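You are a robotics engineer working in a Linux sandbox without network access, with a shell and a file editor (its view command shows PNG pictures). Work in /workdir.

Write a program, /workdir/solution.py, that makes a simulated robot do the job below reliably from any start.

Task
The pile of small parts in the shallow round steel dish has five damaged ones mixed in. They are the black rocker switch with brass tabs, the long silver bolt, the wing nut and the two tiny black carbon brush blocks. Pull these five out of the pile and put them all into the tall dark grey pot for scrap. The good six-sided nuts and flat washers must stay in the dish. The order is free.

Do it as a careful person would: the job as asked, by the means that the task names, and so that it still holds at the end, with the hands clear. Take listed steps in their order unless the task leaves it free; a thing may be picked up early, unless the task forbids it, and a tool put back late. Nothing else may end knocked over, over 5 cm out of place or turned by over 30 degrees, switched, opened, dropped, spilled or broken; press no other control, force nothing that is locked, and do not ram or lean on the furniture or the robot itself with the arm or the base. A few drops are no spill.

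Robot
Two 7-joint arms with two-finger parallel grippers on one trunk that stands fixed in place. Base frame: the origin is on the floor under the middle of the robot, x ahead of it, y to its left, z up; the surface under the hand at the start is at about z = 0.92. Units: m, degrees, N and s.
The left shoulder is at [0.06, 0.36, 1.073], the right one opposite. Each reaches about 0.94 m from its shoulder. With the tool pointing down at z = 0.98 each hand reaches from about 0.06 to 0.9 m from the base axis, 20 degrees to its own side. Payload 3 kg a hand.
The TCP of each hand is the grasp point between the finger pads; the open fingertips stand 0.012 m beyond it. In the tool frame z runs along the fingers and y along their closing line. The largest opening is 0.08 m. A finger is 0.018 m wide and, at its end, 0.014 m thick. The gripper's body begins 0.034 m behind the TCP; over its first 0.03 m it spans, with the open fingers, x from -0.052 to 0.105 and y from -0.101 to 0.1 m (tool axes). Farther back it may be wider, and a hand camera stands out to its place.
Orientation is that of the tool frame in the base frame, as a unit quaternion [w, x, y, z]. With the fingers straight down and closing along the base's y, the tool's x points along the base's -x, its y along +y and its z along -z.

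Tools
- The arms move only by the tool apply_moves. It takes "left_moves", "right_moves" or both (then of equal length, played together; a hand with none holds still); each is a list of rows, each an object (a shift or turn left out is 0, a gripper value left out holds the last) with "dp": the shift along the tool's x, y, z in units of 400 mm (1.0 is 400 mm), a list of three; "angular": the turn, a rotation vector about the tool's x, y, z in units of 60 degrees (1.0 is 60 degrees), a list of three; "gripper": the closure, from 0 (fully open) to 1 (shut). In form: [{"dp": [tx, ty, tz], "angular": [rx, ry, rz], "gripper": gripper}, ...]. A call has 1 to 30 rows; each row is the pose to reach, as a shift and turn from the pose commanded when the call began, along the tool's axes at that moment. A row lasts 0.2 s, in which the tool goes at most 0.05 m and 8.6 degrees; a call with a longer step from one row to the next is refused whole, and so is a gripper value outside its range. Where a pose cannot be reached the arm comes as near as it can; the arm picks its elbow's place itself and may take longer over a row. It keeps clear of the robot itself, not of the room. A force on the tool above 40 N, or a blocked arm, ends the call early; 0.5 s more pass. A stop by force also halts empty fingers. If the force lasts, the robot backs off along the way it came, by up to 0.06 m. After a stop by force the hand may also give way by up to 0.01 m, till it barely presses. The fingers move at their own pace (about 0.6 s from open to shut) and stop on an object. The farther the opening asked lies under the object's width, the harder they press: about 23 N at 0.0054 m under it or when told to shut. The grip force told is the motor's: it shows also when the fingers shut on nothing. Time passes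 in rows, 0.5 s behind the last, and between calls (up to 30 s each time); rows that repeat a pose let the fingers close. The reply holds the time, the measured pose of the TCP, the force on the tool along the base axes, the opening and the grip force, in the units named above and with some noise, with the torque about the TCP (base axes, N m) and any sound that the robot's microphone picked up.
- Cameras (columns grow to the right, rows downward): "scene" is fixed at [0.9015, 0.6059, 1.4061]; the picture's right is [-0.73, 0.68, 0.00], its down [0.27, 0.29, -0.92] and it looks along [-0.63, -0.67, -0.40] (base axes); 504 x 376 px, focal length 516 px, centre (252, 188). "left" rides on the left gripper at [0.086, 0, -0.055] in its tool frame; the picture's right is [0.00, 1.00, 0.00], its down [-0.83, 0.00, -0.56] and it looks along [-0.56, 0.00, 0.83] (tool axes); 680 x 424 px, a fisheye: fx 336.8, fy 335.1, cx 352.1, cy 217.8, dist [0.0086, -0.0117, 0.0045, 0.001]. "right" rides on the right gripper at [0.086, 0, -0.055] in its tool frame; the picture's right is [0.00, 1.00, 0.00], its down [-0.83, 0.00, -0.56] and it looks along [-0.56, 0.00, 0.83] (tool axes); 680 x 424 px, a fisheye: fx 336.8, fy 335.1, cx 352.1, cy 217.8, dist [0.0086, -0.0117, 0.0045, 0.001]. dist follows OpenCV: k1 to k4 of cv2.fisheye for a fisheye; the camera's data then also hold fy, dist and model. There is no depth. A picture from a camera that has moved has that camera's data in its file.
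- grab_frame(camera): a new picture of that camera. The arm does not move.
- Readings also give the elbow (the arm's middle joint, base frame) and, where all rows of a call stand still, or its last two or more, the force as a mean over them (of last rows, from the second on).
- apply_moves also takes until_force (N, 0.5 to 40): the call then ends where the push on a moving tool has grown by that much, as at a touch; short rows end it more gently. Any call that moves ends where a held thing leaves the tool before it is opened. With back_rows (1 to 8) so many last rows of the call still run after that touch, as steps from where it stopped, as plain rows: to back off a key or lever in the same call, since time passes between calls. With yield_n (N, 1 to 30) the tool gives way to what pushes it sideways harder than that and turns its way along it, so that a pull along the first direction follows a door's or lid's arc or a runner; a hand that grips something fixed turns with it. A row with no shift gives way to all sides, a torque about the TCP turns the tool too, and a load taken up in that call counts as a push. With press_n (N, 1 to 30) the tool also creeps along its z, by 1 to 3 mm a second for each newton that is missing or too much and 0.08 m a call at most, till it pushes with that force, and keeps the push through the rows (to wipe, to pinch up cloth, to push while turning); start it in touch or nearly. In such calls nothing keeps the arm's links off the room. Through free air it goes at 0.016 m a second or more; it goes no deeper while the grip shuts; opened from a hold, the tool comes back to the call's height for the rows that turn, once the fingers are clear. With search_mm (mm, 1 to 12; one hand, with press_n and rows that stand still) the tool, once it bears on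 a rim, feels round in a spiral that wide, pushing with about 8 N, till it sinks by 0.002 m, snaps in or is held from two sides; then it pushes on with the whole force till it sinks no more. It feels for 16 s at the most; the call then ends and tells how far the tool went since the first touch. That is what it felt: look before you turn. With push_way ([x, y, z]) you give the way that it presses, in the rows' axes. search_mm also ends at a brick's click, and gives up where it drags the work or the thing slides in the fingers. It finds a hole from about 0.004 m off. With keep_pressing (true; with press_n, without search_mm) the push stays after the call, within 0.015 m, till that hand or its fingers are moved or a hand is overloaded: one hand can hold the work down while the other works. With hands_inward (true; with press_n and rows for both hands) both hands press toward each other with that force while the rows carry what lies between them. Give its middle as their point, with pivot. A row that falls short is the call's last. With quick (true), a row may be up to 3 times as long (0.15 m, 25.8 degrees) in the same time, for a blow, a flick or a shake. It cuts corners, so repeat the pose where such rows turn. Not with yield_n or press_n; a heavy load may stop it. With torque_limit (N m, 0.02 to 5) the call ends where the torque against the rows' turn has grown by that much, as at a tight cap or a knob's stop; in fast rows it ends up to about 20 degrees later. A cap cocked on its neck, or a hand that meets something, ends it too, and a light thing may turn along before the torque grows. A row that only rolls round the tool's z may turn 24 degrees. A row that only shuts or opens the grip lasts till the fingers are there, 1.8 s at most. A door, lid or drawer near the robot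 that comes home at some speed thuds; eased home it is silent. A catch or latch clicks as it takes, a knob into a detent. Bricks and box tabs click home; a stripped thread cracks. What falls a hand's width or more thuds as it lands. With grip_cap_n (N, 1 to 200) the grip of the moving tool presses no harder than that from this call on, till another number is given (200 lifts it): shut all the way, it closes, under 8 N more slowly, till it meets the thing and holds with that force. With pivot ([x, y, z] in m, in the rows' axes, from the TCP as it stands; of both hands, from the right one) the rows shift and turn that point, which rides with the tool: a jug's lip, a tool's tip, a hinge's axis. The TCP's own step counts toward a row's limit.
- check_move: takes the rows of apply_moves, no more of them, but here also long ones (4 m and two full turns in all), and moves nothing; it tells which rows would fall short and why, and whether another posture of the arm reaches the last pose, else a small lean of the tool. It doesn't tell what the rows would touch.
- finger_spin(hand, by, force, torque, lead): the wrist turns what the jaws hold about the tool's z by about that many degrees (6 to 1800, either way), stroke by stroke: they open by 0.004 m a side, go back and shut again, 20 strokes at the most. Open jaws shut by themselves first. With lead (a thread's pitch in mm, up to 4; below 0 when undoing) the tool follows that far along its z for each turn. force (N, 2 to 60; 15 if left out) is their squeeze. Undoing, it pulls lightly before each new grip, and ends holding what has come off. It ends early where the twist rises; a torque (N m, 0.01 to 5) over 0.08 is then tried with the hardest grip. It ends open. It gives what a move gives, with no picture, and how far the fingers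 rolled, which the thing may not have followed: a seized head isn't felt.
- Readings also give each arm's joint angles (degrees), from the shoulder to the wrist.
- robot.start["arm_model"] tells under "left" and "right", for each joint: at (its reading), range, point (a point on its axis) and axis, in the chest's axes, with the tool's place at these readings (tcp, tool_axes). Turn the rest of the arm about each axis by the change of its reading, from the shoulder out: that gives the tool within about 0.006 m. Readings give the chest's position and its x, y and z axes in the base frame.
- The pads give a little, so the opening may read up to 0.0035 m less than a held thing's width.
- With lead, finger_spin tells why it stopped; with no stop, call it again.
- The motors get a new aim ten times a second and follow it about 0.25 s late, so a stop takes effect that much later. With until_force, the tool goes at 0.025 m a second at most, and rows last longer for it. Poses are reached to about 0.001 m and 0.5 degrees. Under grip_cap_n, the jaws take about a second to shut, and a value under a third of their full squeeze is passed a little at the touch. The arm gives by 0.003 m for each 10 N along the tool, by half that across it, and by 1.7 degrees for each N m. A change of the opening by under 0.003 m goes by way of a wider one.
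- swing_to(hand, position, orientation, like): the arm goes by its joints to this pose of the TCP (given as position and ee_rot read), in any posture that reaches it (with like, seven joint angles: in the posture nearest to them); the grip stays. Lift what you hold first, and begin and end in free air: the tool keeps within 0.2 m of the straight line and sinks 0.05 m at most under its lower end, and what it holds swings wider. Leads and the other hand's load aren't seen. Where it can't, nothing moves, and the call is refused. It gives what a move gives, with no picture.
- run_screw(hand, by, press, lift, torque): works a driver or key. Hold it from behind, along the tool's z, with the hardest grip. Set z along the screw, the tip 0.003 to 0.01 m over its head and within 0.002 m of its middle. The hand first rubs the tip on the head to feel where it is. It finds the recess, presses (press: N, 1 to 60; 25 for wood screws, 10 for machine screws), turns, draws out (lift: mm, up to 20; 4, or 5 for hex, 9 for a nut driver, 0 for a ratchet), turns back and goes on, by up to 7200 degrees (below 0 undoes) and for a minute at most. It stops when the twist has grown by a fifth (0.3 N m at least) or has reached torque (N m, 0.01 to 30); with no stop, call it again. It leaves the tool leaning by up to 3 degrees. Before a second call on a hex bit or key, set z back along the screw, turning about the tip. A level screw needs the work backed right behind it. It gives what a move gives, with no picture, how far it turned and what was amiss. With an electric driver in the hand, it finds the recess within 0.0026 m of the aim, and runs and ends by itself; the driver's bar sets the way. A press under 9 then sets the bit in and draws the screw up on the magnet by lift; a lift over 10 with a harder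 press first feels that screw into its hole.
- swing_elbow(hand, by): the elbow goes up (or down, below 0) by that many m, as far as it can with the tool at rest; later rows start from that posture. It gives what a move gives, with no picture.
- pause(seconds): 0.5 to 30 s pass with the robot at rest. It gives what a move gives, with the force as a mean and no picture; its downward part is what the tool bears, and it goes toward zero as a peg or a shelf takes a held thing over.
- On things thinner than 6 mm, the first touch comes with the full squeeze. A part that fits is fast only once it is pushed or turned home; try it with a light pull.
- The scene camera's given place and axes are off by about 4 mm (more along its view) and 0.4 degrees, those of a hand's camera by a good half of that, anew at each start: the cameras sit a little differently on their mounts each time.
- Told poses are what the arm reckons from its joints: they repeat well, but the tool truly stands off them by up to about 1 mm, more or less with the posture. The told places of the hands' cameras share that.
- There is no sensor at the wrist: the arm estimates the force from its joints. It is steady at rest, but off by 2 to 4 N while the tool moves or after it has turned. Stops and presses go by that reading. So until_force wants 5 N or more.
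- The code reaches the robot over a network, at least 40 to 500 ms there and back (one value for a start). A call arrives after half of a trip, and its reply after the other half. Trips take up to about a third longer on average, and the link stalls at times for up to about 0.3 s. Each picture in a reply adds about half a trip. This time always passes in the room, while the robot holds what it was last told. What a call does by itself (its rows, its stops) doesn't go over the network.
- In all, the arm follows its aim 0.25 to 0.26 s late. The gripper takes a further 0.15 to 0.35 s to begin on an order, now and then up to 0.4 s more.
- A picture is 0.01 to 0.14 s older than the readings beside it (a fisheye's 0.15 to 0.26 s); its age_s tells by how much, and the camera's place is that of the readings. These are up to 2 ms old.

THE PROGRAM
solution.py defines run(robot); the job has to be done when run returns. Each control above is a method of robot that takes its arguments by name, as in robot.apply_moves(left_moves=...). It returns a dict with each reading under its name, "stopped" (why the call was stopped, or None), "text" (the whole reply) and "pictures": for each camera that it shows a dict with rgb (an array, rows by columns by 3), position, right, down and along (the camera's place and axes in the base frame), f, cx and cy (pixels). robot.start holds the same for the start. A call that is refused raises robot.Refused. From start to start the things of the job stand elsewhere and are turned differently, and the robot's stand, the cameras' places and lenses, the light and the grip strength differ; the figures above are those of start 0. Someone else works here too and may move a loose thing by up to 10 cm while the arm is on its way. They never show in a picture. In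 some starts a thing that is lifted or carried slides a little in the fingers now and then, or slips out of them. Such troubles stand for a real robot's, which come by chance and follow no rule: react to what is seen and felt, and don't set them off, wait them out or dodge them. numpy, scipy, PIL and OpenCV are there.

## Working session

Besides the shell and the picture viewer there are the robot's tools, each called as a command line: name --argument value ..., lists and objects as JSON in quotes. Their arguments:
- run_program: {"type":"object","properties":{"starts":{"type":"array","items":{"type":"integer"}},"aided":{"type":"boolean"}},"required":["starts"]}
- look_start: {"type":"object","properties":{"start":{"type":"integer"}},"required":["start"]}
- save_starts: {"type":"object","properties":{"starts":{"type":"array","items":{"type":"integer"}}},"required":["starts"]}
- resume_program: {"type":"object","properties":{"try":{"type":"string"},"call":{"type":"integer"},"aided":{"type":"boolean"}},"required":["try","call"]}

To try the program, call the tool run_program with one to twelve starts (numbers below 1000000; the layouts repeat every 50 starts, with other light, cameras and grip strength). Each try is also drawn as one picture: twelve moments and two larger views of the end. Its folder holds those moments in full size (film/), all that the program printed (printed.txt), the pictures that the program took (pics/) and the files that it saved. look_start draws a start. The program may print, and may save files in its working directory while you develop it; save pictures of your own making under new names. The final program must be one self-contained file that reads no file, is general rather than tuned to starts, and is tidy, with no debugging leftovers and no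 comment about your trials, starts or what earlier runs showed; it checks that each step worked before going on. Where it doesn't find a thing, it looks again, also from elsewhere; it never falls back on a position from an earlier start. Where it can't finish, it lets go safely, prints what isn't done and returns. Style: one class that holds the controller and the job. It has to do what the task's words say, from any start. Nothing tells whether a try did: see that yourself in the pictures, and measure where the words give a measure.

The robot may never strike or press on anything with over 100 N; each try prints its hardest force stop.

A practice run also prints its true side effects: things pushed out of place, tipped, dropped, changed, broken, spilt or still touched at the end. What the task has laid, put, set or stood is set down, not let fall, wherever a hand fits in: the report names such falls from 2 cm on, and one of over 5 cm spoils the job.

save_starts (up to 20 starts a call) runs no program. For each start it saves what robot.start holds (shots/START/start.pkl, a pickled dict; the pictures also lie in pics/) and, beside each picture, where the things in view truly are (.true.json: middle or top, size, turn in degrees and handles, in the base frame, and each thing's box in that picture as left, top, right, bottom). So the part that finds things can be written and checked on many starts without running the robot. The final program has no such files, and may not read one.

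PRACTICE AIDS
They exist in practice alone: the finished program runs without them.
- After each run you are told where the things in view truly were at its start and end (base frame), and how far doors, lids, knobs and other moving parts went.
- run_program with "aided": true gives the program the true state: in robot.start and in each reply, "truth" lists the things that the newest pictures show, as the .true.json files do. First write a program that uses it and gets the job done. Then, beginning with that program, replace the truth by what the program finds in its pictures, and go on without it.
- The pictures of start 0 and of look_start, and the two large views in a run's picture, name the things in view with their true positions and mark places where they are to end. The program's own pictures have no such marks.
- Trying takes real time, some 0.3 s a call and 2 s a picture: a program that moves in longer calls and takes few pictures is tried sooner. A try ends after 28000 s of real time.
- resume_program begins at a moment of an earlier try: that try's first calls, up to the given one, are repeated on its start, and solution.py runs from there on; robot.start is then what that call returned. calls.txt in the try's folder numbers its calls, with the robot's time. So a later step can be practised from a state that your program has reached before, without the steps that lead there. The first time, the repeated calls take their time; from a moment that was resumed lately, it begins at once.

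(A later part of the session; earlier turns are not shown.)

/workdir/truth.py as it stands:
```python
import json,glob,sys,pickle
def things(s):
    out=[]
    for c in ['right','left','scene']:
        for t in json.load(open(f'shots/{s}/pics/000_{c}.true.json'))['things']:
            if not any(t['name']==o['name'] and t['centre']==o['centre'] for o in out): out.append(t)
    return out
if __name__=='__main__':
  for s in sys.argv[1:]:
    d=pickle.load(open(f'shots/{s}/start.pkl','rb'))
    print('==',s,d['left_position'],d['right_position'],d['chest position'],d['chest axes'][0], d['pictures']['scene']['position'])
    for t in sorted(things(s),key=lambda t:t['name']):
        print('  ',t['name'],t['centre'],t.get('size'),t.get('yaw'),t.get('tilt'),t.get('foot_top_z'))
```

```bash
cd /workdir; python3 -c "
from truth import *
import numpy as np
for s in range(50):
    T=things(s); d=pickle.load(open(f'shots/{s}/start.pkl','rb'))
    g=lambda n:next((t for t in T if t['name']==n),None)
    sw=g('spare switch'); dish=g('steel parts dish'); pot=g('steel quench pot')
    ref=np.array(dish['centre'] if dish else np.array(sw['centre'])+[0.018,0.03,0])
    row=[]
    for n in ['spare switch','bolt','wing nut','worn carbon brush','used carbon brush']:
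        t=g(n)
        row.append('-' if t is None else '%d,%d,%d'%(*np.round((np.array(t['centre'])-ref)[:2]*1000),t['yaw']))
    print(s,ref.round(3),dish and dish['yaw'],'pot',pot and pot['centre'][:2],'d=%.3f'%np.linalg.norm((np.array(pot['centre'])-ref)[:2]) if pot else None,row, np.round(d['left_position'],2),np.round(d['right_position'],2))
"
```

```text
0 [ 0.52  -0.05   0.941] 90.0 pot [0.576, 0.261] d=0.316 ['-18,-30,90', '49,2,88', '-48,0,90', '-34,-26,91', '-28,33,90'] [0.47 0.24 1.29] [ 0.46 -0.24  1.25]
1 [ 0.52  -0.05   0.941] 90.0 pot [0.35, 0.255] d=0.349 ['-18,-30,90', '49,2,88', '-48,0,90', '-34,-26,91', '-28,33,90'] [0.48 0.23 1.29] [ 0.49 -0.26  1.31]
2 [ 0.47  -0.05   0.941] 90.0 pot [0.466, 0.315] d=0.365 ['-18,-30,90', '49,2,88', '-48,0,90', '-34,-26,91', '-28,33,90'] [0.55 0.18 1.31] [ 0.51 -0.23  1.31]
3 [ 0.52  -0.1    0.941] None pot [0.529, 0.107] d=0.207 ['-18,-30,90', '49,2,88', '-48,0,90', '-34,-26,91', '-28,33,90'] [0.5  0.16 1.33] [ 0.51 -0.36  1.32]
4 [ 0.47  -0.05   0.941] 90.0 pot [0.482, 0.103] d=0.153 ['-18,-30,90', '49,2,88', '-48,0,90', '-34,-26,91', '-28,33,90'] [0.61 0.25 1.26] [ 0.46 -0.25  1.3 ]
5 [ 0.47  -0.05   0.941] 90.0 pot [0.613, 0.236] d=0.320 ['-18,-30,90', '49,2,88', '-48,0,90', '-34,-27,91', '-28,33,90'] [0.46 0.15 1.33] [ 0.59 -0.27  1.25]
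6 [ 0.47  -0.1    0.941] 90.0 pot [0.494, 0.119] d=0.220 ['-18,-30,90', '49,2,88', '-48,0,90', '-34,-26,91', '-28,33,90'] [0.47 0.11 1.31] [ 0.48 -0.26  1.3 ]
7 [ 0.62  -0.2    0.941] 90.0 pot [0.666, 0.18] d=0.383 ['-18,-30,90', '49,2,88', '-48,0,90', '-34,-26,91', '-28,33,90'] [0.56 0.12 1.27] [ 0.52 -0.4   1.31]
8 [0.52  0.    0.941] 90.0 pot [0.435, 0.418] d=0.427 ['-18,-30,90', '49,2,88', '-48,0,90', '-34,-27,91', '-28,33,90'] [0.48 0.32 1.3 ] [ 0.55 -0.18  1.27]
9 [ 0.52  -0.05   0.941] 90.0 pot [0.462, 0.125] d=0.184 ['-18,-30,90', '49,2,88', '-48,0,90', '-34,-26,91', '-28,33,90'] [0.51 0.21 1.32] [ 0.58 -0.22  1.24]
10 [0.47  0.    0.941] 90.0 pot [0.363, 0.318] d=0.336 ['-18,-30,90', '49,2,88', '-48,0,90', '-34,-27,91', '-28,33,90'] [0.62 0.31 1.29] [ 0.48 -0.1   1.28]
11 [0.47  0.    0.941] 90.0 pot [0.419, 0.149] d=0.157 ['-18,-30,90', '49,2,88', '-48,0,90', '-34,-27,91', '-28,33,90'] [0.5  0.29 1.29] [ 0.49 -0.2   1.3 ]
12 [ 0.52  -0.1    0.941] None pot [0.447, 0.161] d=0.271 ['-18,-30,90', '49,2,88', '-48,0,90', '-34,-26,91', '-28,33,90'] [0.63 0.14 1.24] [ 0.48 -0.3   1.28]
13 [ 0.52  -0.05   0.941] 90.0 pot [0.377, 0.088] d=0.199 ['-18,-30,90', '49,2,88', '-48,0,90', '-34,-27,91', '-28,33,90'] [0.55 0.25 1.29] [ 0.49 -0.2   1.33]
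14 [ 0.47  -0.1    0.941] 90.0 pot [0.572, 0.164] d=0.283 ['-18,-30,90', '49,2,88', '-48,0,90', '-34,-27,91', '-28,33,90'] [0.57 0.12 1.26] [ 0.48 -0.23  1.31]
15 [ 0.47  -0.05   0.941] 90.0 pot [0.374, 0.146] d=0.218 ['-18,-30,90', '49,2,88', '-48,0,90', '-34,-26,91', '-28,33,90'] [0.48 0.2  1.31] [ 0.53 -0.22  1.26]
16 [ 0.47  -0.05   0.941] None pot [0.532, 0.159] d=0.218 ['-18,-30,90', '49,2,88', '-48,0,90', '-34,-26,91', '-28,33,90'] [0.62 0.26 1.25] [ 0.47 -0.26  1.31]
17 [ 0.47  -0.1    0.941] 90.0 pot [0.462, 0.201] d=0.301 ['-18,-30,90', '49,2,88', '-48,0,90', '-34,-26,91', '-28,33,90'] [0.55 0.18 1.28] [ 0.54 -0.32  1.28]
18 [ 0.47  -0.05   0.941] 90.0 pot [0.621, 0.252] d=0.338 ['-18,-30,90', '49,2,88', '-48,0,90', '-34,-26,91', '-28,33,90'] [0.49 0.15 1.31] [ 0.49 -0.23  1.24]
19 [ 0.52  -0.05   0.941] 90.0 pot [0.407, 0.265] d=0.335 ['-18,-30,90', '49,2,88', '-48,0,90', '-34,-26,91', '-28,33,90'] [0.48 0.2  1.31] [ 0.48 -0.21  1.24]
20 [ 0.47  -0.05   0.941] 90.0 pot [0.299, 0.258] d=0.352 ['-18,-30,90', '49,2,88', '-48,0,90', '-34,-27,91', '-28,33,90'] [0.61 0.32 1.29] [ 0.46 -0.15  1.24]
21 [ 0.47  -0.1    0.941] 90.0 pot [0.297, 0.072] d=0.244 ['-18,-30,90', '49,2,88', '-48,0,90', '-34,-27,91', '-28,33,90'] [0.47 0.11 1.3 ] [ 0.6  -0.34  1.26]
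22 [ 0.47  -0.05   0.941] None pot [0.329, 0.131] d=0.229 ['-18,-30,90', '49,2,88', '-48,0,90', '-34,-27,91', '-28,33,90'] [0.54 0.23 1.25] [ 0.57 -0.34  1.29]
23 [ 0.52  -0.05   0.941] 90.0 pot [0.472, 0.156] d=0.212 ['-18,-30,90', '49,2,88', '-48,0,90', '-34,-26,91', '-28,33,90'] [0.58 0.27 1.27] [ 0.61 -0.28  1.26]
24 [ 0.47  -0.1    0.941] None pot [0.517, 0.235] d=0.338 ['-18,-30,90', '49,2,88', '-48,0,90', '-34,-27,91', '-28,33,90'] [0.59 0.17 1.28] [ 0.54 -0.34  1.33]
25 [ 0.47  -0.05   0.941] 90.0 pot [0.48, 0.179] d=0.229 ['-18,-30,90', '49,2,88', '-48,0,90', '-34,-27,91', '-28,33,90'] [0.6  0.17 1.27] [ 0.56 -0.2   1.34]
26 [ 0.47  -0.05   0.941] None pot [0.477, 0.339] d=0.389 ['-18,-30,90', '49,2,88', '-48,0,90', '-34,-26,91', '-28,33,90'] [0.6  0.25 1.28] [ 0.6  -0.25  1.26]
27 [ 0.47  -0.05   0.941] 90.0 pot [0.374, 0.114] d=0.190 ['-18,-30,90', '49,2,88', '-48,0,90', '-34,-26,91', '-28,33,90'] [0.47 0.14 1.25] [ 0.47 -0.24  1.3 ]
28 [0.47  0.    0.941] None pot [0.424, 0.214] d=0.219 ['-18,-30,90', '49,2,88', '-48,0,90', '-34,-26,91', '-28,33,90'] [0.46 0.25 1.26] [ 0.62 -0.19  1.24]
29 [ 0.52  -0.1    0.941] 90.0 pot [0.412, 0.116] d=0.241 ['-18,-30,90', '49,2,88', '-48,0,90', '-34,-27,91', '-28,33,90'] [0.56 0.1  1.29] [ 0.5 -0.3  1.3]
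30 [ 0.47  -0.05   0.941] 90.0 pot [0.529, 0.257] d=0.313 ['-18,-30,90', '49,2,88', '-48,0,90', '-34,-27,91', '-28,33,90'] [0.58 0.23 1.28] [ 0.53 -0.17  1.27]
31 [ 0.52  -0.05   0.941] 90.0 pot [0.417, 0.148] d=0.223 ['-18,-30,90', '49,2,88', '-48,0,90', '-34,-27,91', '-28,33,90'] [0.57 0.18 1.29] [ 0.5  -0.21  1.33]
32 [ 0.52  -0.05   0.941] 90.0 pot [0.53, 0.102] d=0.152 ['-18,-30,90', '49,2,88', '-48,0,90', '-34,-26,91', '-28,33,90'] [0.55 0.25 1.24] [ 0.6  -0.32  1.32]
33 [0.47  0.    0.941] 90.0 pot [0.4, 0.183] d=0.196 ['-18,-30,90', '49,2,88', '-48,0,90', '-34,-27,91', '-28,33,90'] [0.6  0.24 1.25] [ 0.55 -0.2   1.23]
34 [ 0.47  -0.05   0.941] 90.0 pot [0.496, 0.171] d=0.223 ['-18,-30,90', '49,2,88', '-48,0,90', '-34,-27,91', '-28,33,90'] [0.44 0.19 1.29] [ 0.55 -0.21  1.33]
35 [ 0.47  -0.05   0.941] None pot [0.298, 0.292] d=0.383 ['-18,-30,90', '49,2,88', '-48,0,90', '-34,-27,91', '-28,33,90'] [0.64 0.23 1.27] [ 0.57 -0.29  1.23]
36 [ 0.47  -0.1    0.941] 90.0 pot [0.319, 0.073] d=0.230 ['-18,-30,90', '49,2,88', '-48,0,90', '-34,-27,91', '-28,33,90'] [0.48 0.08 1.31] [ 0.57 -0.39  1.31]
37 [0.47  0.    0.941] 90.0 pot [0.446, 0.345] d=0.346 ['-18,-30,90', '49,2,88', '-48,0,90', '-34,-26,91', '-28,33,90'] [0.56 0.28 1.26] [ 0.59 -0.17  1.25]
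38 [0.47  0.    0.941] 90.0 pot [0.41, 0.382] d=0.387 ['-18,-30,90', '49,2,88', '-48,0,90', '-34,-27,91', '-28,33,90'] [0.46 0.28 1.24] [ 0.53 -0.17  1.27]
39 [ 0.52  -0.05   0.941] 90.0 pot [0.346, 0.3] d=0.391 ['-18,-30,90', '49,2,88', '-48,0,90', '-34,-27,91', '-28,33,90'] [0.59 0.2  1.25] [ 0.49 -0.26  1.33]
40 [ 0.47  -0.05   0.941] None pot [0.347, 0.355] d=0.423 ['-18,-30,90', '49,2,88', '-48,0,90', '-34,-26,91', '-28,33,90'] [0.55 0.26 1.32] [ 0.61 -0.22  1.27]
41 [ 0.47  -0.05   0.941] None pot [0.302, 0.137] d=0.251 ['-18,-30,90', '49,2,88', '-48,0,90', '-34,-26,91', '-28,33,90'] [0.61 0.25 1.31] [ 0.63 -0.26  1.26]
42 [0.47  0.    0.941] 90.0 pot [0.418, 0.277] d=0.282 ['-18,-30,90', '49,2,88', '-48,0,90', '-34,-27,91', '-28,33,90'] [0.61 0.29 1.28] [ 0.47 -0.12  1.29]
43 [ 0.47  -0.05   0.941] 90.0 pot [0.341, 0.239] d=0.316 ['-18,-30,90', '49,2,88', '-48,0,90', '-34,-26,91', '-28,33,90'] [0.57 0.19 1.26] [ 0.53 -0.2   1.23]
44 [ 0.52  -0.05   0.941] 90.0 pot [0.568, 0.16] d=0.215 ['-18,-30,90', '49,2,88', '-48,0,90', '-34,-26,91', '-28,33,90'] [0.63 0.25 1.25] [ 0.5  -0.26  1.26]
45 [ 0.52  -0.1    0.941] None pot [0.538, 0.112] d=0.213 ['-18,-30,90', '49,2,88', '-48,0,90', '-34,-27,91', '-28,33,90'] [0.55 0.13 1.32] [ 0.56 -0.36  1.29]
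46 [ 0.47  -0.05   0.941] None pot [0.341, 0.307] d=0.380 ['-18,-30,90', '49,2,88', '-48,0,90', '-34,-27,91', '-28,33,90'] [0.59 0.27 1.26] [ 0.57 -0.23  1.33]
47 [0.47  0.    0.941] 90.0 pot [0.303, 0.059] d=0.177 ['-18,-30,90', '49,2,88', '-48,0,90', '-34,-27,91', '-28,33,90'] [0.5  0.26 1.26] [ 0.54 -0.16  1.23]
48 [0.47  0.    0.941] 90.0 pot [0.476, 0.295] d=0.295 ['-18,-30,90', '49,2,88', '-48,0,90', '-34,-27,91', '-28,33,90'] [0.6  0.31 1.31] [ 0.47 -0.12  1.33]
49 [0.47  0.    0.941] 90.0 pot [0.515, 0.426] d=0.428 ['-18,-30,90', '49,2,88', '-48,0,90', '-34,-27,91', '-28,33,90'] [0.6  0.31 1.32] [ 0.51 -0.19  1.27]
```

```bash
cd /workdir; cat > base.py <<'E'
import numpy as np, pickle, time
from scipy.spatial.transform import Rotation as Rot
DOWN=np.array([[-1.,0,0],[0,1,0],[0,0,-1]])
def q2R(q): return Rot.from_quat([q[1],q[2],q[3],q[0]]).as_matrix()
def ori(yaw=0,pitch=0,roll=0):
    return Rot.from_euler('z',yaw,degrees=True).as_matrix()@DOWN@Rot.from_euler('y',pitch,degrees=True).as_matrix()@Rot.from_euler('x',roll,degrees=True).as_matrix()
class B:
    def __init__(s,robot):
        s.r=robot; s.last=robot.start; s.log=[]
        s.cmd={h:(np.array(robot.start[h+'_position']),q2R(robot.start[h+'_ee_rot'])) for h in ('left','right')}
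    def go(s,h,p,R,g=None,step=0.04,ang=7,hold=0,**kw):
        p0,R0=s.cmd[h]; p=np.array(p,float)
        d=R0.T@(p-p0); w=Rot.from_matrix(R0.T@R).as_rotvec(degrees=True)
        n=int(max(1,np.ceil(np.linalg.norm(d)/step),np.ceil(np.linalg.norm(w)/ang)))
        rows=[]
        for i in list(range(1,n+1))+[n]*hold:
            r={'dp':list(d*i/n/0.4),'angular':list(w*i/n/60)}
            if g is not None: r['gripper']=g
            rows.append(r)
        t=time.time()
        s.last=s.r.apply_moves(**{h+'_moves':rows},**kw)
        pm=np.array(s.last[h+'_position']); Rm=q2R(s.last[h+'_ee_rot'])
        print('go',h,p.round(4),'err',((pm-p)*1000).round(1),Rot.from_matrix(R.T@Rm).as_rotvec(degrees=True).round(2),'stop',s.last['stopped'],list(s.last['pictures']),'F',s.last[h+'_ft_force'],'op',s.last[h+'_opening'],s.last[h+'_grip_force'],'t',s.last['clock'])
        s.cmd[h]=(p,R) if not s.last['stopped'] else (pm,Rm)
        return s.last
    def snap(s,c):
        r=s.r.grab_frame(camera=c); s.log.append(r); return r
    def save(s,n='log.pkl'): pickle.dump(s.log,open(n,'wb'))
E
cat base.py > solution.py; cat >> solution.py <<'E'
def run(robot):
    b=B(robot)
    T={t['name']:t for t in robot.start['truth']} if isinstance(robot.start['truth'],list) else None
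    print(type(robot.start['truth']), str(robot.start['truth'])[:300])
    c=np.array([0.52,-0.05,0.934])
    r=b.go('right',[0.35,-0.42,1.3],ori())
    print(r['text'])
    def view(yaw,pitch,dist):
        R=ori(yaw,pitch)
        al=R@np.array([-0.563,0,0.826]); cam=c-al*dist
        p=cam-R@np.array([0.086,0,-0.055])
        b.go('left',p,R,hold=1)
        b.log.append(b.last)
    view(0,0,0.3)
    r=b.snap('left'); print(r['text'], r.keys())
    view(0,34,0.22)
    view(0,34,0.16)
    view(0,0,0.17)
    view(0,-20,0.20)
    view(-60,-20,0.20)
    view(-90,0,0.18)
    view(-120,0,0.18)
    view(0,0,0.2)
    view(60,0,0.18)
    view(90,0,0.18)
    b.go('left',[0.5,0.0,1.15],ori(),g=0.5,hold=3); b.log.append(b.last)
    b.go('left',[0.5,0.0,1.15],ori(),g=0.8,hold=3); b.log.append(b.last)
    b.go('left',[0.5,0.0,1.15],ori(),g=1,hold=3); b.log.append(b.last)
    b.go('left',[0.576,0.261,1.1],ori(),g=0,hold=3); b.log.append(b.last)
    b.save()
E
```

```text
(no output)
```

run_program --starts '[0]' --aided true

```text
start 0: the program ran to its end; ended at 36 s after 17 calls; force stops 0; side effects: none; picture: runs/004_start0/film.png
truly, at the start (base frame, m): spare switch middle [0.502, -0.08, 0.941], turned 90.0 degrees; steel quench pot middle [0.576, 0.261, 0.968], turned 11.0 degrees; bolt middle [0.569, -0.048, 0.943], turned 88.0 degrees; worn carbon brush middle [0.486, -0.076, 0.941], turned 91.0 degrees; used carbon brush middle [0.492, -0.017, 0.942], turned 90.0 degrees; wing nut middle [0.472, -0.05, 0.944], turned 90.0 degrees; nut middle [0.538, -0.095, 0.938], turned 90.0 degrees; nut middle [0.519, -0.062, 0.938], turned 90.0 degrees; washer middle [0.55, -0.064, 0.935], turned 90.0 degrees; steel parts dish middle [0.52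, -0.05, 0.941], turned 90.0 degrees; nut middle [0.519, -0.038, 0.938], turned 90.0 degrees; washer middle [0.55, -0.036, 0.935], turned 90.0 degrees; washer middle [0.532, -0.006, 0.935], turned 90.0 degrees; dusting brush middle [0.66, -0.41, 0.928], turned 98.0 degrees; top right small parts cabinet drawer middle [0.4, -0.644, 1.089], slid to 0.0 (shut 0.0, open 0.125); steel flat bar middle [0.59, -0.51, 0.924], turned 90.0 degrees
truly, at the end (base frame, m): spare switch middle [0.502, -0.08, 0.941], turned 90.0 degrees; steel quench pot middle [0.576, 0.261, 0.968], turned 11.0 degrees; bolt middle [0.569, -0.048, 0.943], turned 88.0 degrees; worn carbon brush middle [0.486, -0.076, 0.941], turned 91.0 degrees; used carbon brush middle [0.492, -0.017, 0.942], turned 90.0 degrees; wing nut middle [0.472, -0.05, 0.944], turned 90.0 degrees; pin spanner middle [0.731, 0.093, 0.924], turned 96.0 degrees; grinder plug middle [0.81, 0.259, 0.933], turned 110.0 degrees; combination pliers handle middle [0.797, 0.366, 0.929], turned to 0.0 degrees (shut 0.0, open 32.0); combination pliers middle [0.782, 0.394, 0.929], turned -2.0 degrees; top right small parts cabinet drawer middle [0.4, -0.644, 1.089], slid to 0.0 (shut 0.0, open 0.125); washer middle [0.532, -0.006, 0.935], turned 90.0 degrees; washer middle [0.55, -0.036, 0.935], turned 90.0 degrees; nut middle [0.519, -0.038, 0.938], turned 90.0 degrees; insulating tape middle [0.8, 0.47, 0.929], turned 90.0 degrees; steel parts dish middle [0.52, -0.05, 0.941], turned 90.0 degrees
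truly, parts that move: top right small parts cabinet drawer slides from 0 (shut) to 125 (open) mm: 0 at the start, 0 to 0 on the way, 0 at the end; middle right small parts cabinet drawer slides from 0 (shut) to 125 (open) mm: 0 at the start, 0 to 0 on the way, 0 at the end; top middle small parts cabinet drawer slides from 0 (shut) to 125 (open) mm: 0 at the start, 0 to 0 on the way, 0 at the end; bottom right small parts cabinet drawer slides from 0 (shut) to 125 (open) mm: 0 at the start, 0 to 0 on the way, 0 at the end; middle middle small parts cabinet drawer slides from 0 (shut) to 125 (open) mm: 0 at the start, 0 to 0 on the way, 0 at the end; brush box flap turns from 0 (shut) to 130 (open) degrees: -0 at the start, -0 to -0 on the way, -0 at the end; combination pliers handle turns from 0 (shut) to 32 (open) degrees: 0 at the start, 0 to 0 on the way, 0 at the end
nt angles: [6.3, -21.5, 7.2, 108.6, 2.7, 92.7, 13.3]
left_elbow: [0.0191, 0.3542, 1.3971]
right_position: [0.3497, -0.4198, 1.3]
right_ee_rot: [0.001, -0.001, 1.0, 0.002]
right_ft_force: [1.0, 1.0, -0.8]
right_torque: [0.1, 0.24, 0.07]
right_opening: 0.08
right_grip_force: 0.1
right_joint angles: [2.4, -44.0, -8.0, 123.3, -5.4, 100.2, -4.4]
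right_elbow: [-0.0998, -0.378, 1.3571]
right joints allow a turn about the tool's z of: [240.0, -360.0]
chest position: [0.0, 0.0001, 1.0731]
chest axes: [[1.0, -0.0001, -0.0002], [0.0001, 1.0, -0.0001], [0.0002, 0.0001, 1.0]]
go left [ 0.4371 -0.05    1.1268] err [-0.5  0.  -0.4] [ 0.   -0.11 -0.11] stop None [] F [-0.2, -0.3, 1.7] op 0.08 0.0 t 4.3
taken dict_keys(['stopped', 'text', 'taken', 'truth', 'pictures'])
go left [ 0.5595 -0.05    1.0602] err [ 0.5  0.1 -0.4] [-0.07 -0.06  0.22] stop None [] F [-1.1, -2.0, 0.0] op 0.08 0.1 t 6.3
go left [ 0.5598 -0.05    1.0003] err [ 0.  -0.5 -0.2] [-0.07 -0.06  0.22] stop None [] F [-1.1, -1.5, 0.5] op 0.08 0.1 t 7.5
go left [ 0.5103 -0.05    1.0194] err [-0.7  0.1  0.1] [ 0.34  0.23 -0.23] stop None [] F [0.2, -1.3, 0.4] op 0.08 0.0 t 9.2
go left [ 0.4573 -0.05    1.0285] err [-0.4  0.  -0.1] [ 0.   -0.15  0.  ] stop None [] F [1.1, -1.0, 0.3] op 0.08 0.0 t 10.6
go left [0.4887 0.0043 1.0285] err [-0.1 -0.6  0.1] [-0.06 -0.18  0.12] stop None [] F [-0.7, -1.3, -0.5] op 0.08 0.1 t 13.2
go left [ 0.52   -0.0347  1.0277] err [ 0.1  0.7 -0.1] [ 0.16  0.   -0.16] stop None [] F [-1.8, -2.1, -0.4] op 0.08 0.1 t 15.2
go left [ 0.5277 -0.0367  1.0277] err [-0.1 -0.3  0. ] [ 0.2   0.11 -0.1 ] stop None [] F [-2.7, -4.0, 0.0] op 0.08 0.1 t 17.0
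go left [ 0.4934 -0.05    1.0442] err [-0.  -0.2 -0.1] [ 0.    0.23 -0.23] stop None [] F [0.9, -0.4, 0.9] op 0.08 0.1 t 21.3
go left [ 0.5123 -0.0633  1.0277] err [-0.4 -0.1 -0.5] [-0.04 -0.16  0.1 ] stop None [] F [-0.2, 1.1, 1.5] op 0.08 0.1 t 23.9
go left [ 0.52   -0.0653  1.0277] err [-0.3 -0.6  0. ] [-0.08 -0.08 -0.  ] stop None [] F [1.8, 2.1, 1.7] op 0.08 0.2 t 25.9
go left [0.5  0.   1.15] err [ 0.1 -0.1  0.2] [ 0.23 -0.11  0.  ] stop None [] F [-1.1, -1.4, -0.3] op 0.04 0.1 t 29.7
go left [0.5  0.   1.15] err [ 0.2 -0.1  0.1] [ 0.23 -0.11 -0.11] stop None [] F [-1.5, -1.5, 0.2] op 0.016 0.1 t 31.4
go left [0.5  0.   1.15] err [ 0.2 -0.1  0.1] [ 0.23 -0.11 -0.11] stop None [] F [-1.0, -1.8, 0.1] op 0.0 18.4 t 33.2
go left [0.576 0.261 1.1  ] err [ 0.4  0.  -0.5] [ 0.   -0.23  0.23] stop None [] F [-0.8, -2.2, 0.4] op 0.08 0.2 t 35.8
```

```bash
cd /workdir; ls runs runs/*; cat runs/004_start0/calls.txt | head -20; head -c 2500 runs/004_start0/printed.txt; sed -i 's/b.log.append(b.last)/b.snap("left")/' solution.py; sed -i "s/def snap(s,c):/def snap(s,c):/" solution.py; tail -30 solution.py
```

```text
runs:
004_start0

runs/004_start0:
calls.txt
film
film.png
log.pkl
pics
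printed.txt
solution.py
1 1.8 s apply_moves
2 4.3 s apply_moves
3 4.4 s grab_frame
4 6.3 s apply_moves
5 7.5 s apply_moves
6 9.2 s apply_moves
7 10.6 s apply_moves
8 13.2 s apply_moves
9 15.2 s apply_moves
10 17.0 s apply_moves
11 21.3 s apply_moves
12 23.9 s apply_moves
13 25.9 s apply_moves
14 29.7 s apply_moves
15 31.4 s apply_moves
16 33.2 s apply_moves
17 35.8 s apply_moves
<class 'list'> [{'name': 'spare switch', 'centre': [0.502, -0.08, 0.941], 'size': [0.054, 0.018, 0.014], 'yaw': 90.0, 'tilt': 0, 'foot_top_z': [0.934, 0.948]}, {'name': 'steel quench pot', 'centre': [0.576, 0.261, 0.968], 'size': [0.096, 0.094, 0.095], 'yaw': 11.0, 'tilt': 0, 'foot_top_z': [0.92, 1.015]}, {'name':
go right [ 0.35 -0.42  1.3 ] err [-0.3  0.2  0. ] [-0.23 -0.11 -0.11] stop None [] F [1.0, 1.0, -0.8] op 0.08 0.1 t 1.8
clock: 1.8
left_position: [0.474, 0.2438, 1.2914]
left_ee_rot: [0.001, -0.001, 1.0, 0.0]
left_ft_force: [-0.1, -1.6, 0.8]
left_torque: [0.19, -0.05, -0.07]
left_opening: 0.08
left_grip_force: 0.0
left_joint angles: [6.3, -21.5, 7.2, 108.6, 2.7, 92.7, 13.3]
left_elbow: [0.0191, 0.3542, 1.3971]
right_position: [0.3497, -0.4198, 1.3]
right_ee_rot: [0.001, -0.001, 1.0, 0.002]
right_ft_force: [1.0, 1.0, -0.8]
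right_torque: [0.1, 0.24, 0.07]
right_opening: 0.08
right_grip_force: 0.1
right_joint angles: [2.4, -44.0, -8.0, 123.3, -5.4, 100.2, -4.4]
right_elbow: [-0.0998, -0.378, 1.3571]
right joints allow a turn about the tool's z of: [240.0, -360.0]
chest position: [0.0, 0.0001, 1.0731]
chest axes: [[1.0, -0.0001, -0.0002], [0.0001, 1.0, -0.0001], [0.0002, 0.0001, 1.0]]
go left [ 0.4371 -0.05    1.1268] err [-0.5  0.  -0.4] [ 0.   -0.11 -0.11] stop None [] F [-0.2, -0.3, 1.7] op 0.08 0.0 t 4.3
taken dict_keys(['stopped', 'text', 'taken', 'truth', 'pictures'])
go left [ 0.5595 -0.05    1.0602] err [ 0.5  0.1 -0.4] [-0.07 -0.06  0.22] stop None [] F [-1.1, -2.0, 0.0] op 0.08 0.1 t 6.3
go left [ 0.5598 -0.05    1.0003] err [ 0.  -0.5 -0.2] [-0.07 -0.06  0.22] stop None [] F [-1.1, -1.5, 0.5] op 0.08 0.1 t 7.5
go left [ 0.5103 -0.05    1.0194] err [-0.7  0.1  0.1] [ 0.34  0.23 -0.23] stop None [] F [0.2, -1.3, 0.4] op 0.08 0.0 t 9.2
go left [ 0.4573 -0.05    1.0285] err [-0.4  0.  -0.1] [ 0.   -0.15  0.  ] stop None [] F [1.1, -1.0, 0.3] op 0.08 0.0 t 10.6
go left [0.4887 0.0043 1.0285] err [-0.1 -0.6  0.1] [-0.06 -0.18  0.12] stop None [] F [-0.7, -1.3, -0.5] op 0.08 0.1 t 13.2
go left [ 0.52   -0.0347  1.0277] err [ 0.1  0.7 -0.1] [ 0.16  0.   -0.16] stop None [] F [-1.8, -2.1, -0.4] op 0.08 0.1 t 15.2
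go left [ 0.5277 -0.0367  1.0277] err [-0.1 -0.3  0. ] [ 0.2   0.11 -0.1 ] stop None [] F [-2.7, -4.0, 0.0] op 0.08 0.1 t 17.0
go left [ 0.4934 -0.05    1.0442] err [-0.  -0.2 -0.1] [ 0.    0.23 -0.23] stop None [] F [0.9, -0.4, 0.9] op 0.08 0.1 t 21.3
go left [ 0.5123 -0.0633  1.0277] err [-0.4 -0.1 -0.5] [-0.04 -0.16  0.1 ] stop None [] def run(robot):
    b=B(robot)
    T={t['name']:t for t in robot.start['truth']} if isinstance(robot.start['truth'],list) else None
    print(type(robot.start['truth']), str(robot.start['truth'])[:300])
    c=np.array([0.52,-0.05,0.934])
    r=b.go('right',[0.35,-0.42,1.3],ori())
    print(r['text'])
    def view(yaw,pitch,dist):
        R=ori(yaw,pitch)
        al=R@np.array([-0.563,0,0.826]); cam=c-al*dist
        p=cam-R@np.array([0.086,0,-0.055])
        b.go('left',p,R,hold=1)
        b.snap("left")
    view(0,0,0.3)
    r=b.snap('left'); print(r['text'], r.keys())
    view(0,34,0.22)
    view(0,34,0.16)
    view(0,0,0.17)
    view(0,-20,0.20)
    view(-60,-20,0.20)
    view(-90,0,0.18)
    view(-120,0,0.18)
    view(0,0,0.2)
    view(60,0,0.18)
    view(90,0,0.18)
    b.go('left',[0.5,0.0,1.15],ori(),g=0.5,hold=3); b.snap("left")
    b.go('left',[0.5,0.0,1.15],ori(),g=0.8,hold=3); b.snap("left")
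    b.go('left',[0.5,0.0,1.15],ori(),g=1,hold=3); b.snap("left")
    b.go('left',[0.576,0.261,1.1],ori(),g=0,hold=3); b.snap("left")
    b.save()
```

run_program --starts '[0]' --aided true

```text
start 0: the program ran to its end; ended at 38 s after 32 calls; force stops 0; side effects: none; picture: runs/005_start0/film.png
truly, at the start (base frame, m): spare switch middle [0.502, -0.08, 0.941], turned 90.0 degrees; steel quench pot middle [0.576, 0.261, 0.968], turned 11.0 degrees; bolt middle [0.569, -0.048, 0.943], turned 88.0 degrees; worn carbon brush middle [0.486, -0.076, 0.941], turned 91.0 degrees; used carbon brush middle [0.492, -0.017, 0.942], turned 90.0 degrees; wing nut middle [0.472, -0.05, 0.944], turned 90.0 degrees; nut middle [0.538, -0.095, 0.938], turned 90.0 degrees; nut middle [0.519, -0.062, 0.938], turned 90.0 degrees; washer middle [0.55, -0.064, 0.935], turned 90.0 degrees; steel parts dish middle [0.52, -0.05, 0.941], turned 90.0 degrees; nut middle [0.519, -0.038, 0.938], turned 90.0 degrees; washer middle [0.55, -0.036, 0.935], turned 90.0 degrees; washer middle [0.532, -0.006, 0.935], turned 90.0 degrees; dusting brush middle [0.66, -0.41, 0.928], turned 98.0 degrees; top right small parts cabinet drawer middle [0.4, -0.644, 1.089], slid to 0.0 (shut 0.0, open 0.125); steel flat bar middle [0.59, -0.51, 0.924], turned 90.0 degrees
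truly, at the end (base frame, m): spare switch middle [0.502, -0.08, 0.941], turned 90.0 degrees; steel quench pot middle [0.576, 0.261, 0.968], turned 11.0 degrees; bolt middle [0.569, -0.048, 0.943], turned 88.0 degrees; worn carbon brush middle [0.486, -0.076, 0.941], turned 91.0 degrees; used carbon brush middle [0.492, -0.017, 0.942], turned 90.0 degrees; wing nut middle [0.472, -0.05, 0.944], turned 90.0 degrees; pin spanner middle [0.731, 0.093, 0.924], turned 96.0 degrees; grinder plug middle [0.81, 0.259, 0.933], turned 110.0 degrees; combination pliers handle middle [0.797, 0.366, 0.929], turned to 0.0 degrees (shut 0.0, open 32.0); combination pliers middle [0.782, 0.394, 0.929], turned -2.0 degrees; top right small parts cabinet drawer middle [0.4, -0.644, 1.089], slid to 0.0 (shut 0.0, open 0.125); washer middle [0.532, -0.006, 0.935], turned 90.0 degrees; washer middle [0.55, -0.036, 0.935], turned 90.0 degrees; nut middle [0.519, -0.038, 0.938], turned 90.0 degrees; insulating tape middle [0.8, 0.47, 0.929], turned 90.0 degrees; steel parts dish middle [0.52, -0.05, 0.941], turned 90.0 degrees
truly, parts that move: top right small parts cabinet drawer slides from 0 (shut) to 125 (open) mm: 0 at the start, 0 to 0 on the way, 0 at the end; middle right small parts cabinet drawer slides from 0 (shut) to 125 (open) mm: 0 at the start, 0 to 0 on the way, 0 at the end; top middle small parts cabinet drawer slides from 0 (shut) to 125 (open) mm: 0 at the start, 0 to 0 on the way, 0 at the end; bottom right small parts cabinet drawer slides from 0 (shut) to 125 (open) mm: 0 at the start, 0 to 0 on the way, 0 at the end; middle middle small parts cabinet drawer slides from 0 (shut) to 125 (open) mm: 0 at the start, 0 to 0 on the way, 0 at the end; brush box flap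 turns from 0 (shut) to 130 (open) degrees: -0 at the start, -0 to -0 on the way, -0 at the end; spare switch rocker turns from -10 (shut) to 10 (open) degrees: -10 at the start, -10 to -10 on the way, -10 at the end; combination pliers handle turns from 0 (shut) to 32 (open) degrees: 0 at the start, 0 to 0 on the way, 0 at the end
grip_force: 0.0
left_joint angles: [6.3, -21.5, 7.2, 108.5, 2.6, 92.8, 13.3]
left_elbow: [0.0191, 0.3542, 1.3971]
right_position: [0.3502, -0.4199, 1.2999]
right_ee_rot: [0.001, -0.001, 1.0, 0.002]
right_ft_force: [1.7, 0.7, -0.8]
right_torque: [0.12, 0.35, 0.04]
right_opening: 0.08
right_grip_force: 0.1
right_joint angles: [2.4, -43.9, -8.0, 123.3, -5.4, 100.2, -4.4]
right_elbow: [-0.0998, -0.378, 1.3571]
right joints allow a turn about the tool's z of: [240.0, -360.0]
chest position: [0.0, 0.0002, 1.0731]
chest axes: [[1.0, -0.0001, -0.0002], [0.0001, 1.0, -0.0002], [0.0002, 0.0002, 1.0]]
go left [ 0.4371 -0.05    1.1268] err [-0.4 -0.2 -0.1] [ 0.   -0.11 -0.11] stop None [] F [-0.5, -0.5, 1.5] op 0.08 0.0 t 4.4
taken dict_keys(['stopped', 'text', 'taken', 'truth', 'pictures'])
go left [ 0.5595 -0.05    1.0602] err [-0.3  0.2 -0.6] [ 0.15 -0.03  0.29] stop None [] F [0.6, -0.9, -0.3] op 0.08 0.1 t 6.4
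go left [ 0.5598 -0.05    1.0003] err [ 0.2  0.  -0.6] [ 0.01 -0.06  0.36] stop None [] F [-1.8, -1.8, 1.9] op 0.08 0.1 t 7.7
go left [ 0.5103 -0.05    1.0194] err [-0.7 -0.1  0.4] [ 0.23 -0.23  0.34] stop None [] F [0.5, -1.2, -0.1] op 0.08 0.1 t 9.7
go left [ 0.4573 -0.05    1.0285] err [-0.1 -0.2 -0.1] [-0.04  0.3  -0.23] stop None [] F [1.6, -0.1, 2.0] op 0.08 0.0 t 11.2
go left [0.4887 0.0043 1.0285] err [ 0.6 -0.1  0.4] [ 0.25 -0.25 -0.19] stop None [] F [-1.1, -2.9, 0.5] op 0.08 0.0 t 13.9
go left [ 0.52   -0.0347  1.0277] err [0.1 0.2 0. ] [-0.08 -0.08  0.08] stop None [] F [-2.0, -2.7, 0.5] op 0.08 0.1 t 16.0
go left [ 0.5277 -0.0367  1.0277] err [0.  0.5 0.3] [0.   0.   0.16] stop None [] F [-2.3, -4.5, 0.3] op 0.08 0.0 t 17.9
go left [ 0.4934 -0.05    1.0442] err [ 0.5 -0.1  0.2] [0.   0.23 0.11] stop None [] F [0.5, -0.5, 1.0] op 0.08 0.0 t 22.4
go left [ 0.5123 -0.0633  1.0277] err [ 0.5 -0.7  0. ] [ 0.06 -0.1  -0.16] stop None [] F [0.9, 1.0, 1.3] op 0.08 0.1 t 25.1
go left [ 0.52   -0.0653  1.0277] err [ 0.6 -0.1 -0.1] [-0.24  0.08  0.16] stop None [] F [1.7, 0.2, 1.8] op 0.08 0.1 t 27.2
go left [0.5  0.   1.15] err [-0.2 -0.1  0.2] [0.23 0.   0.23] stop None [] F [-0.2, -0.9, -0.6] op 0.04 0.1 t 31.3
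go left [0.5  0.   1.15] err [-0.1 -0.1  0.2] [0.23 0.   0.23] stop None [] F [0.0, -1.1, 0.2] op 0.016 0.0 t 33.0
go left [0.5  0.   1.15] err [-0.1 -0.1  0.3] [0.23 0.   0.23] stop None [] F [0.5, -1.1, 0.6] op 0.0 17.4 t 34.9
go left [0.576 0.261 1.1  ] err [ 0.4 -0.1 -0.3] [0.11 0.   0.  ] stop None [] F [-0.6, -1.8, 1.2] op 0.08 0.0 t 37.6
```

```bash
cd /workdir; ls runs/005_start0/pics | grep png | tr '\n' ' '; python3 -c "
import pickle,cv2,numpy as np
L=pickle.load(open('runs/005_start0/log.pkl','rb'))
ims=[r['pictures']['left']['rgb'][...,::-1] for r in L]
print(len(ims), L[0]['taken'])
sel=[2,3,4,5,6,7,8,10,11]
s=[ims[i] for i in sel]
cv2.imwrite('v/a.png',np.vstack([np.hstack(s[i*3:i*3+3]) for i in range(3)]))
s=ims[12:16]
cv2.imwrite('v/b.png',np.vstack([np.hstack(s[i*2:i*2+2]) for i in range(2)]))
"
```

```text
000_left.png 000_right.png 000_scene.png 003_left.png 004_left.png 007_left.png 009_left.png 011_left.png 013_left.png 016_left.png 018_left.png 020_left.png 023_left.png 025_left.png 027_left.png 030_left.png 032_left.png 034_left.png 037_left.png 16 
```

View /workdir/v/a.png

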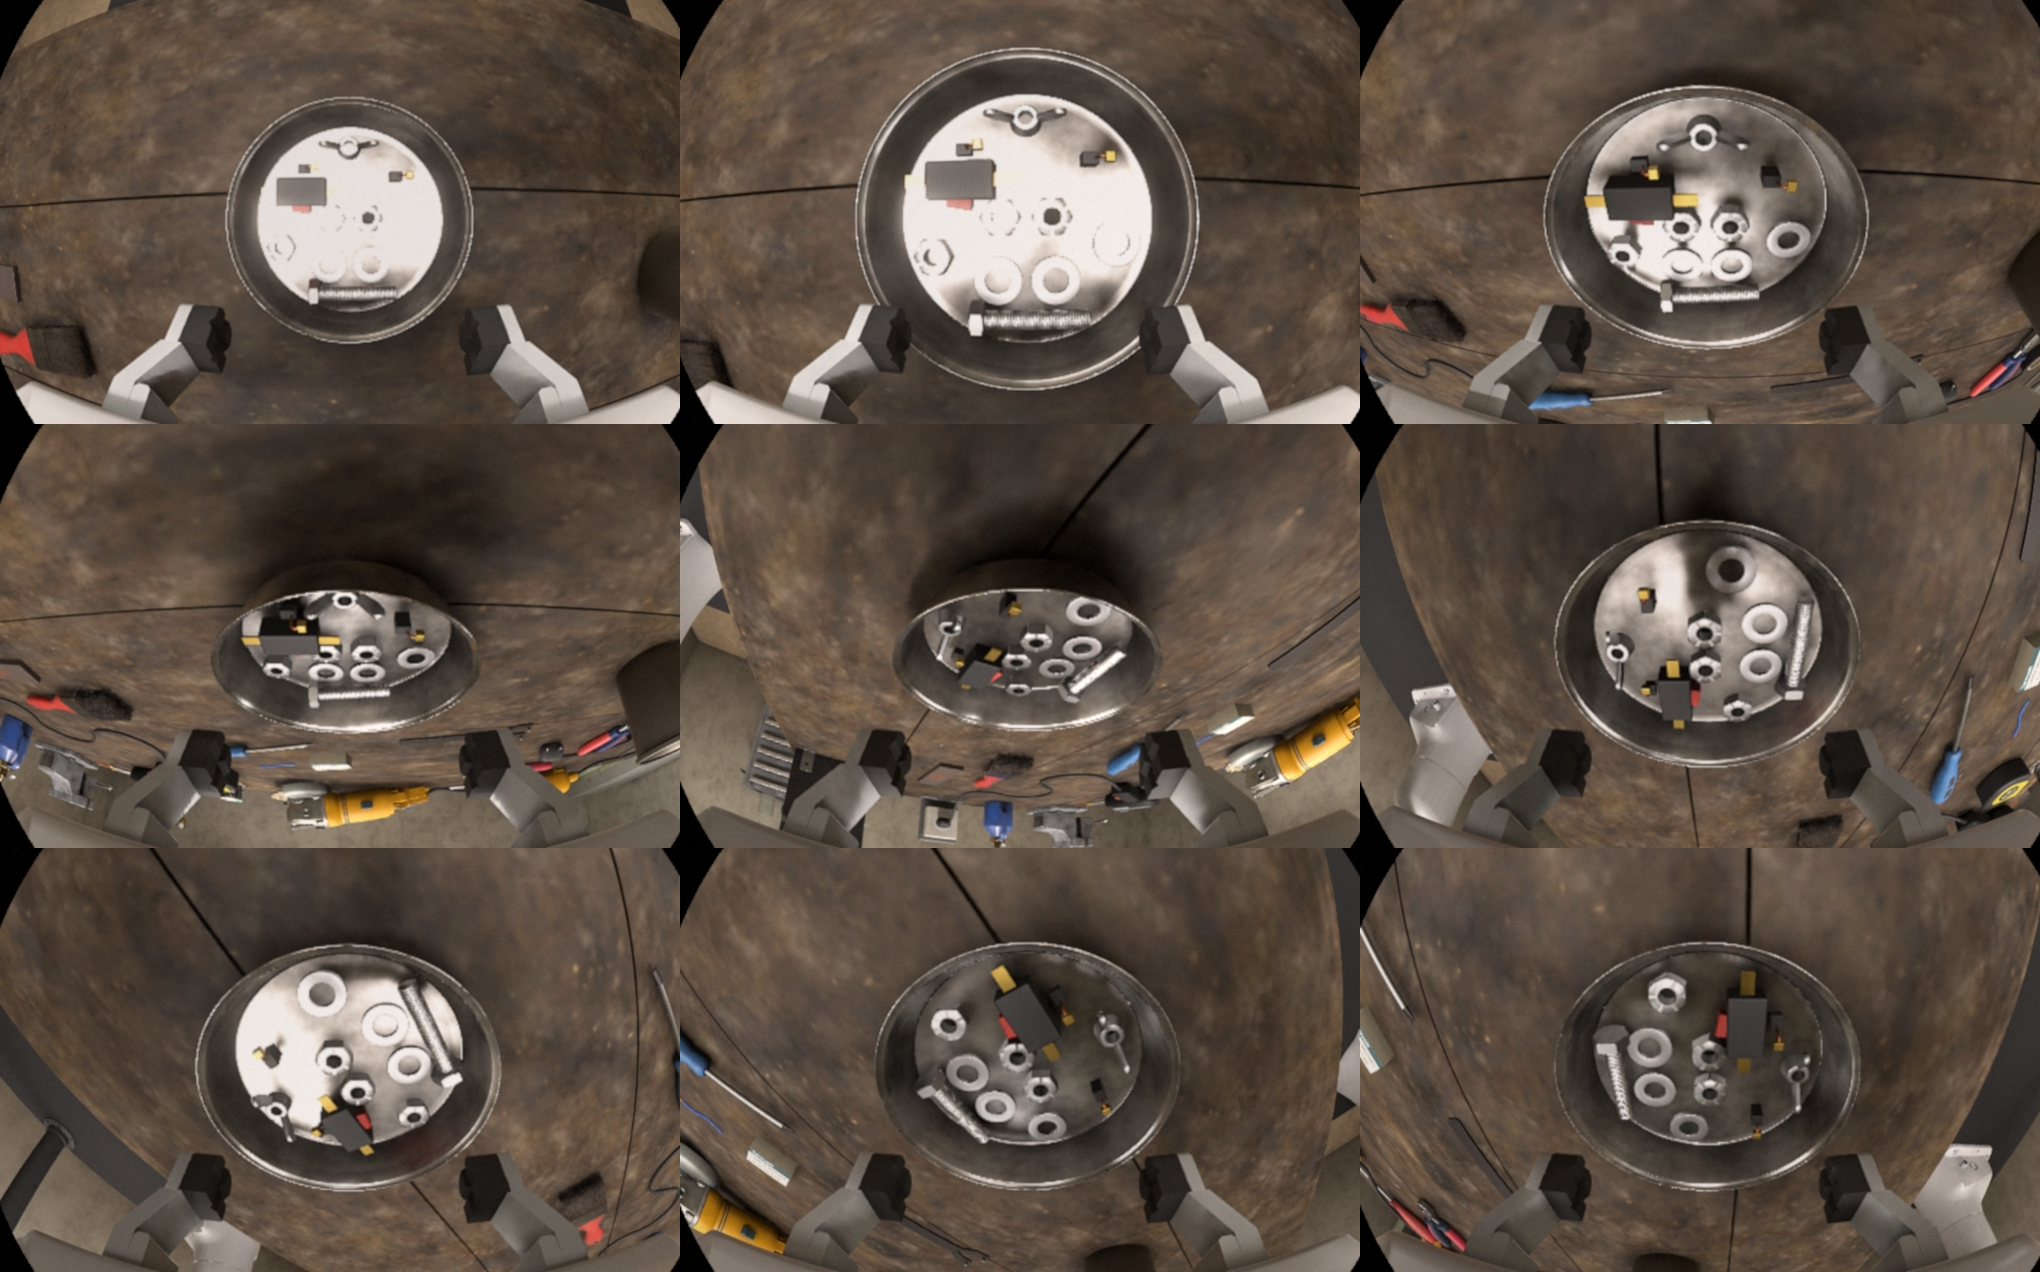

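View /workdir/v/b.png

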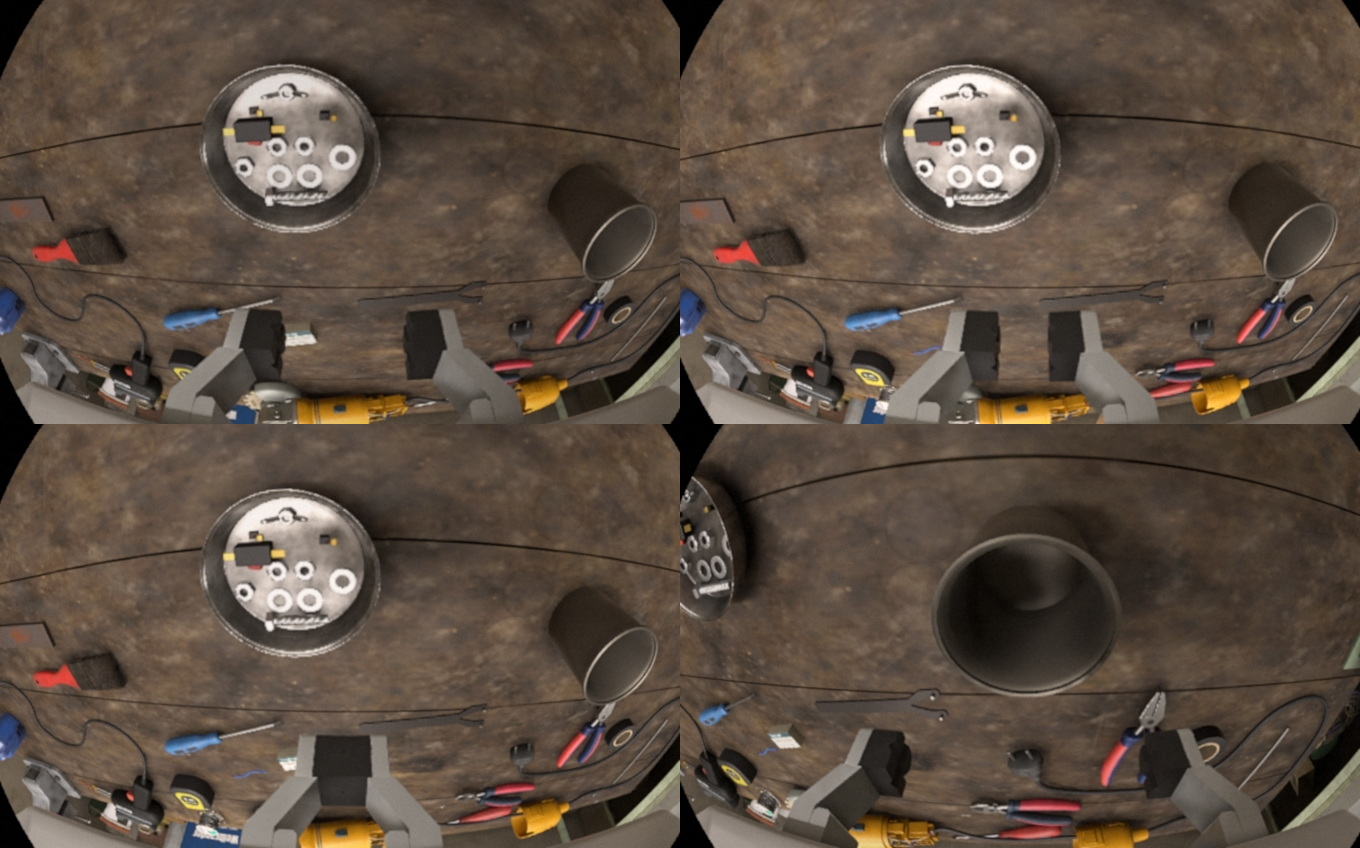

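```bash
cd /workdir; cat > cam.py <<'E'
import numpy as np, cv2, pickle, json, glob
class Cam:
    def __init__(s,p):
        s.rgb=p['rgb']; s.o=np.array(p['position'],float); s.R=np.array([p['right'],p['down'],p['along']],float)
        s.fx=p['f']; s.fy=p.get('fy',p['f']); s.cx=p['cx']; s.cy=p['cy']; s.k=p.get('dist') if p.get('model')=='fisheye' else None
    def proj(s,P):
        q=(np.asarray(P)-s.o)@s.R.T
        if s.k is None: return np.stack([s.fx*q[...,0]/q[...,2]+s.cx,s.fy*q[...,1]/q[...,2]+s.cy],-1)
        r=np.hypot(q[...,0],q[...,1])+1e-12; t=np.arctan2(r,q[...,2]); t2=t*t; k=s.k
        d=t*(1+t2*(k[0]+t2*(k[1]+t2*(k[2]+t2*k[3]))))/r
        return np.stack([s.fx*d*q[...,0]+s.cx,s.fy*d*q[...,1]+s.cy],-1)
    def ray(s,uv):
        uv=np.asarray(uv,float); x=(uv[...,0]-s.cx)/s.fx; y=(uv[...,1]-s.cy)/s.fy
        if s.k is None: v=np.stack([x,y,np.ones_like(x)],-1)
        else:
            d=np.hypot(x,y)+1e-12; t=d.copy(); k=s.k
            for _ in range(6): t2=t*t; t=d/(1+t2*(k[0]+t2*(k[1]+t2*(k[2]+t2*k[3]))))
            v=np.stack([x/d*np.sin(t),y/d*np.sin(t),np.cos(t)],-1)
        v=v@s.R; return v/np.linalg.norm(v,axis=-1,keepdims=True)
    def ortho(s,c,z,half,res):
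        n=int(2*half/res); a=(np.arange(n)-n/2+.5)*res
        X,Y=np.meshgrid(c[0]+a,c[1]+a,indexing='ij')
        uv=s.proj(np.stack([X,Y,np.full_like(X,z)],-1)).astype(np.float32)
        return cv2.remap(s.rgb,uv[...,0],uv[...,1],cv2.INTER_CUBIC)
def load(png):
    d=json.load(open(png[:-4]+'.json')); d['rgb']=cv2.imread(png)[...,::-1].copy(); return d
def grid(ims,n):
    ims=list(ims)
    while len(ims)%n: ims.append(np.zeros_like(ims[0]))
    return np.vstack([np.hstack(ims[i:i+n]) for i in range(0,len(ims),n)])
def save(n,im): cv2.imwrite(n,im[...,::-1] if im.ndim==3 else im)
E
python3 -c "
from cam import *
L=pickle.load(open('runs/005_start0/log.pkl','rb'))
C=[Cam(r['pictures']['left']) for r in L]
ims=[]
for i in [3,4,11,7]:
    im=C[i].ortho([0.52,-0.05],0.938,0.08,0.0002).copy()
    for k in range(0,800,50):
        im[k,::8]=(0,255,0); im[::8,k]=(0,255,0)
    ims.append(im)
save('v/a.png',grid(ims,2))
"
```

```text
(no output)
```

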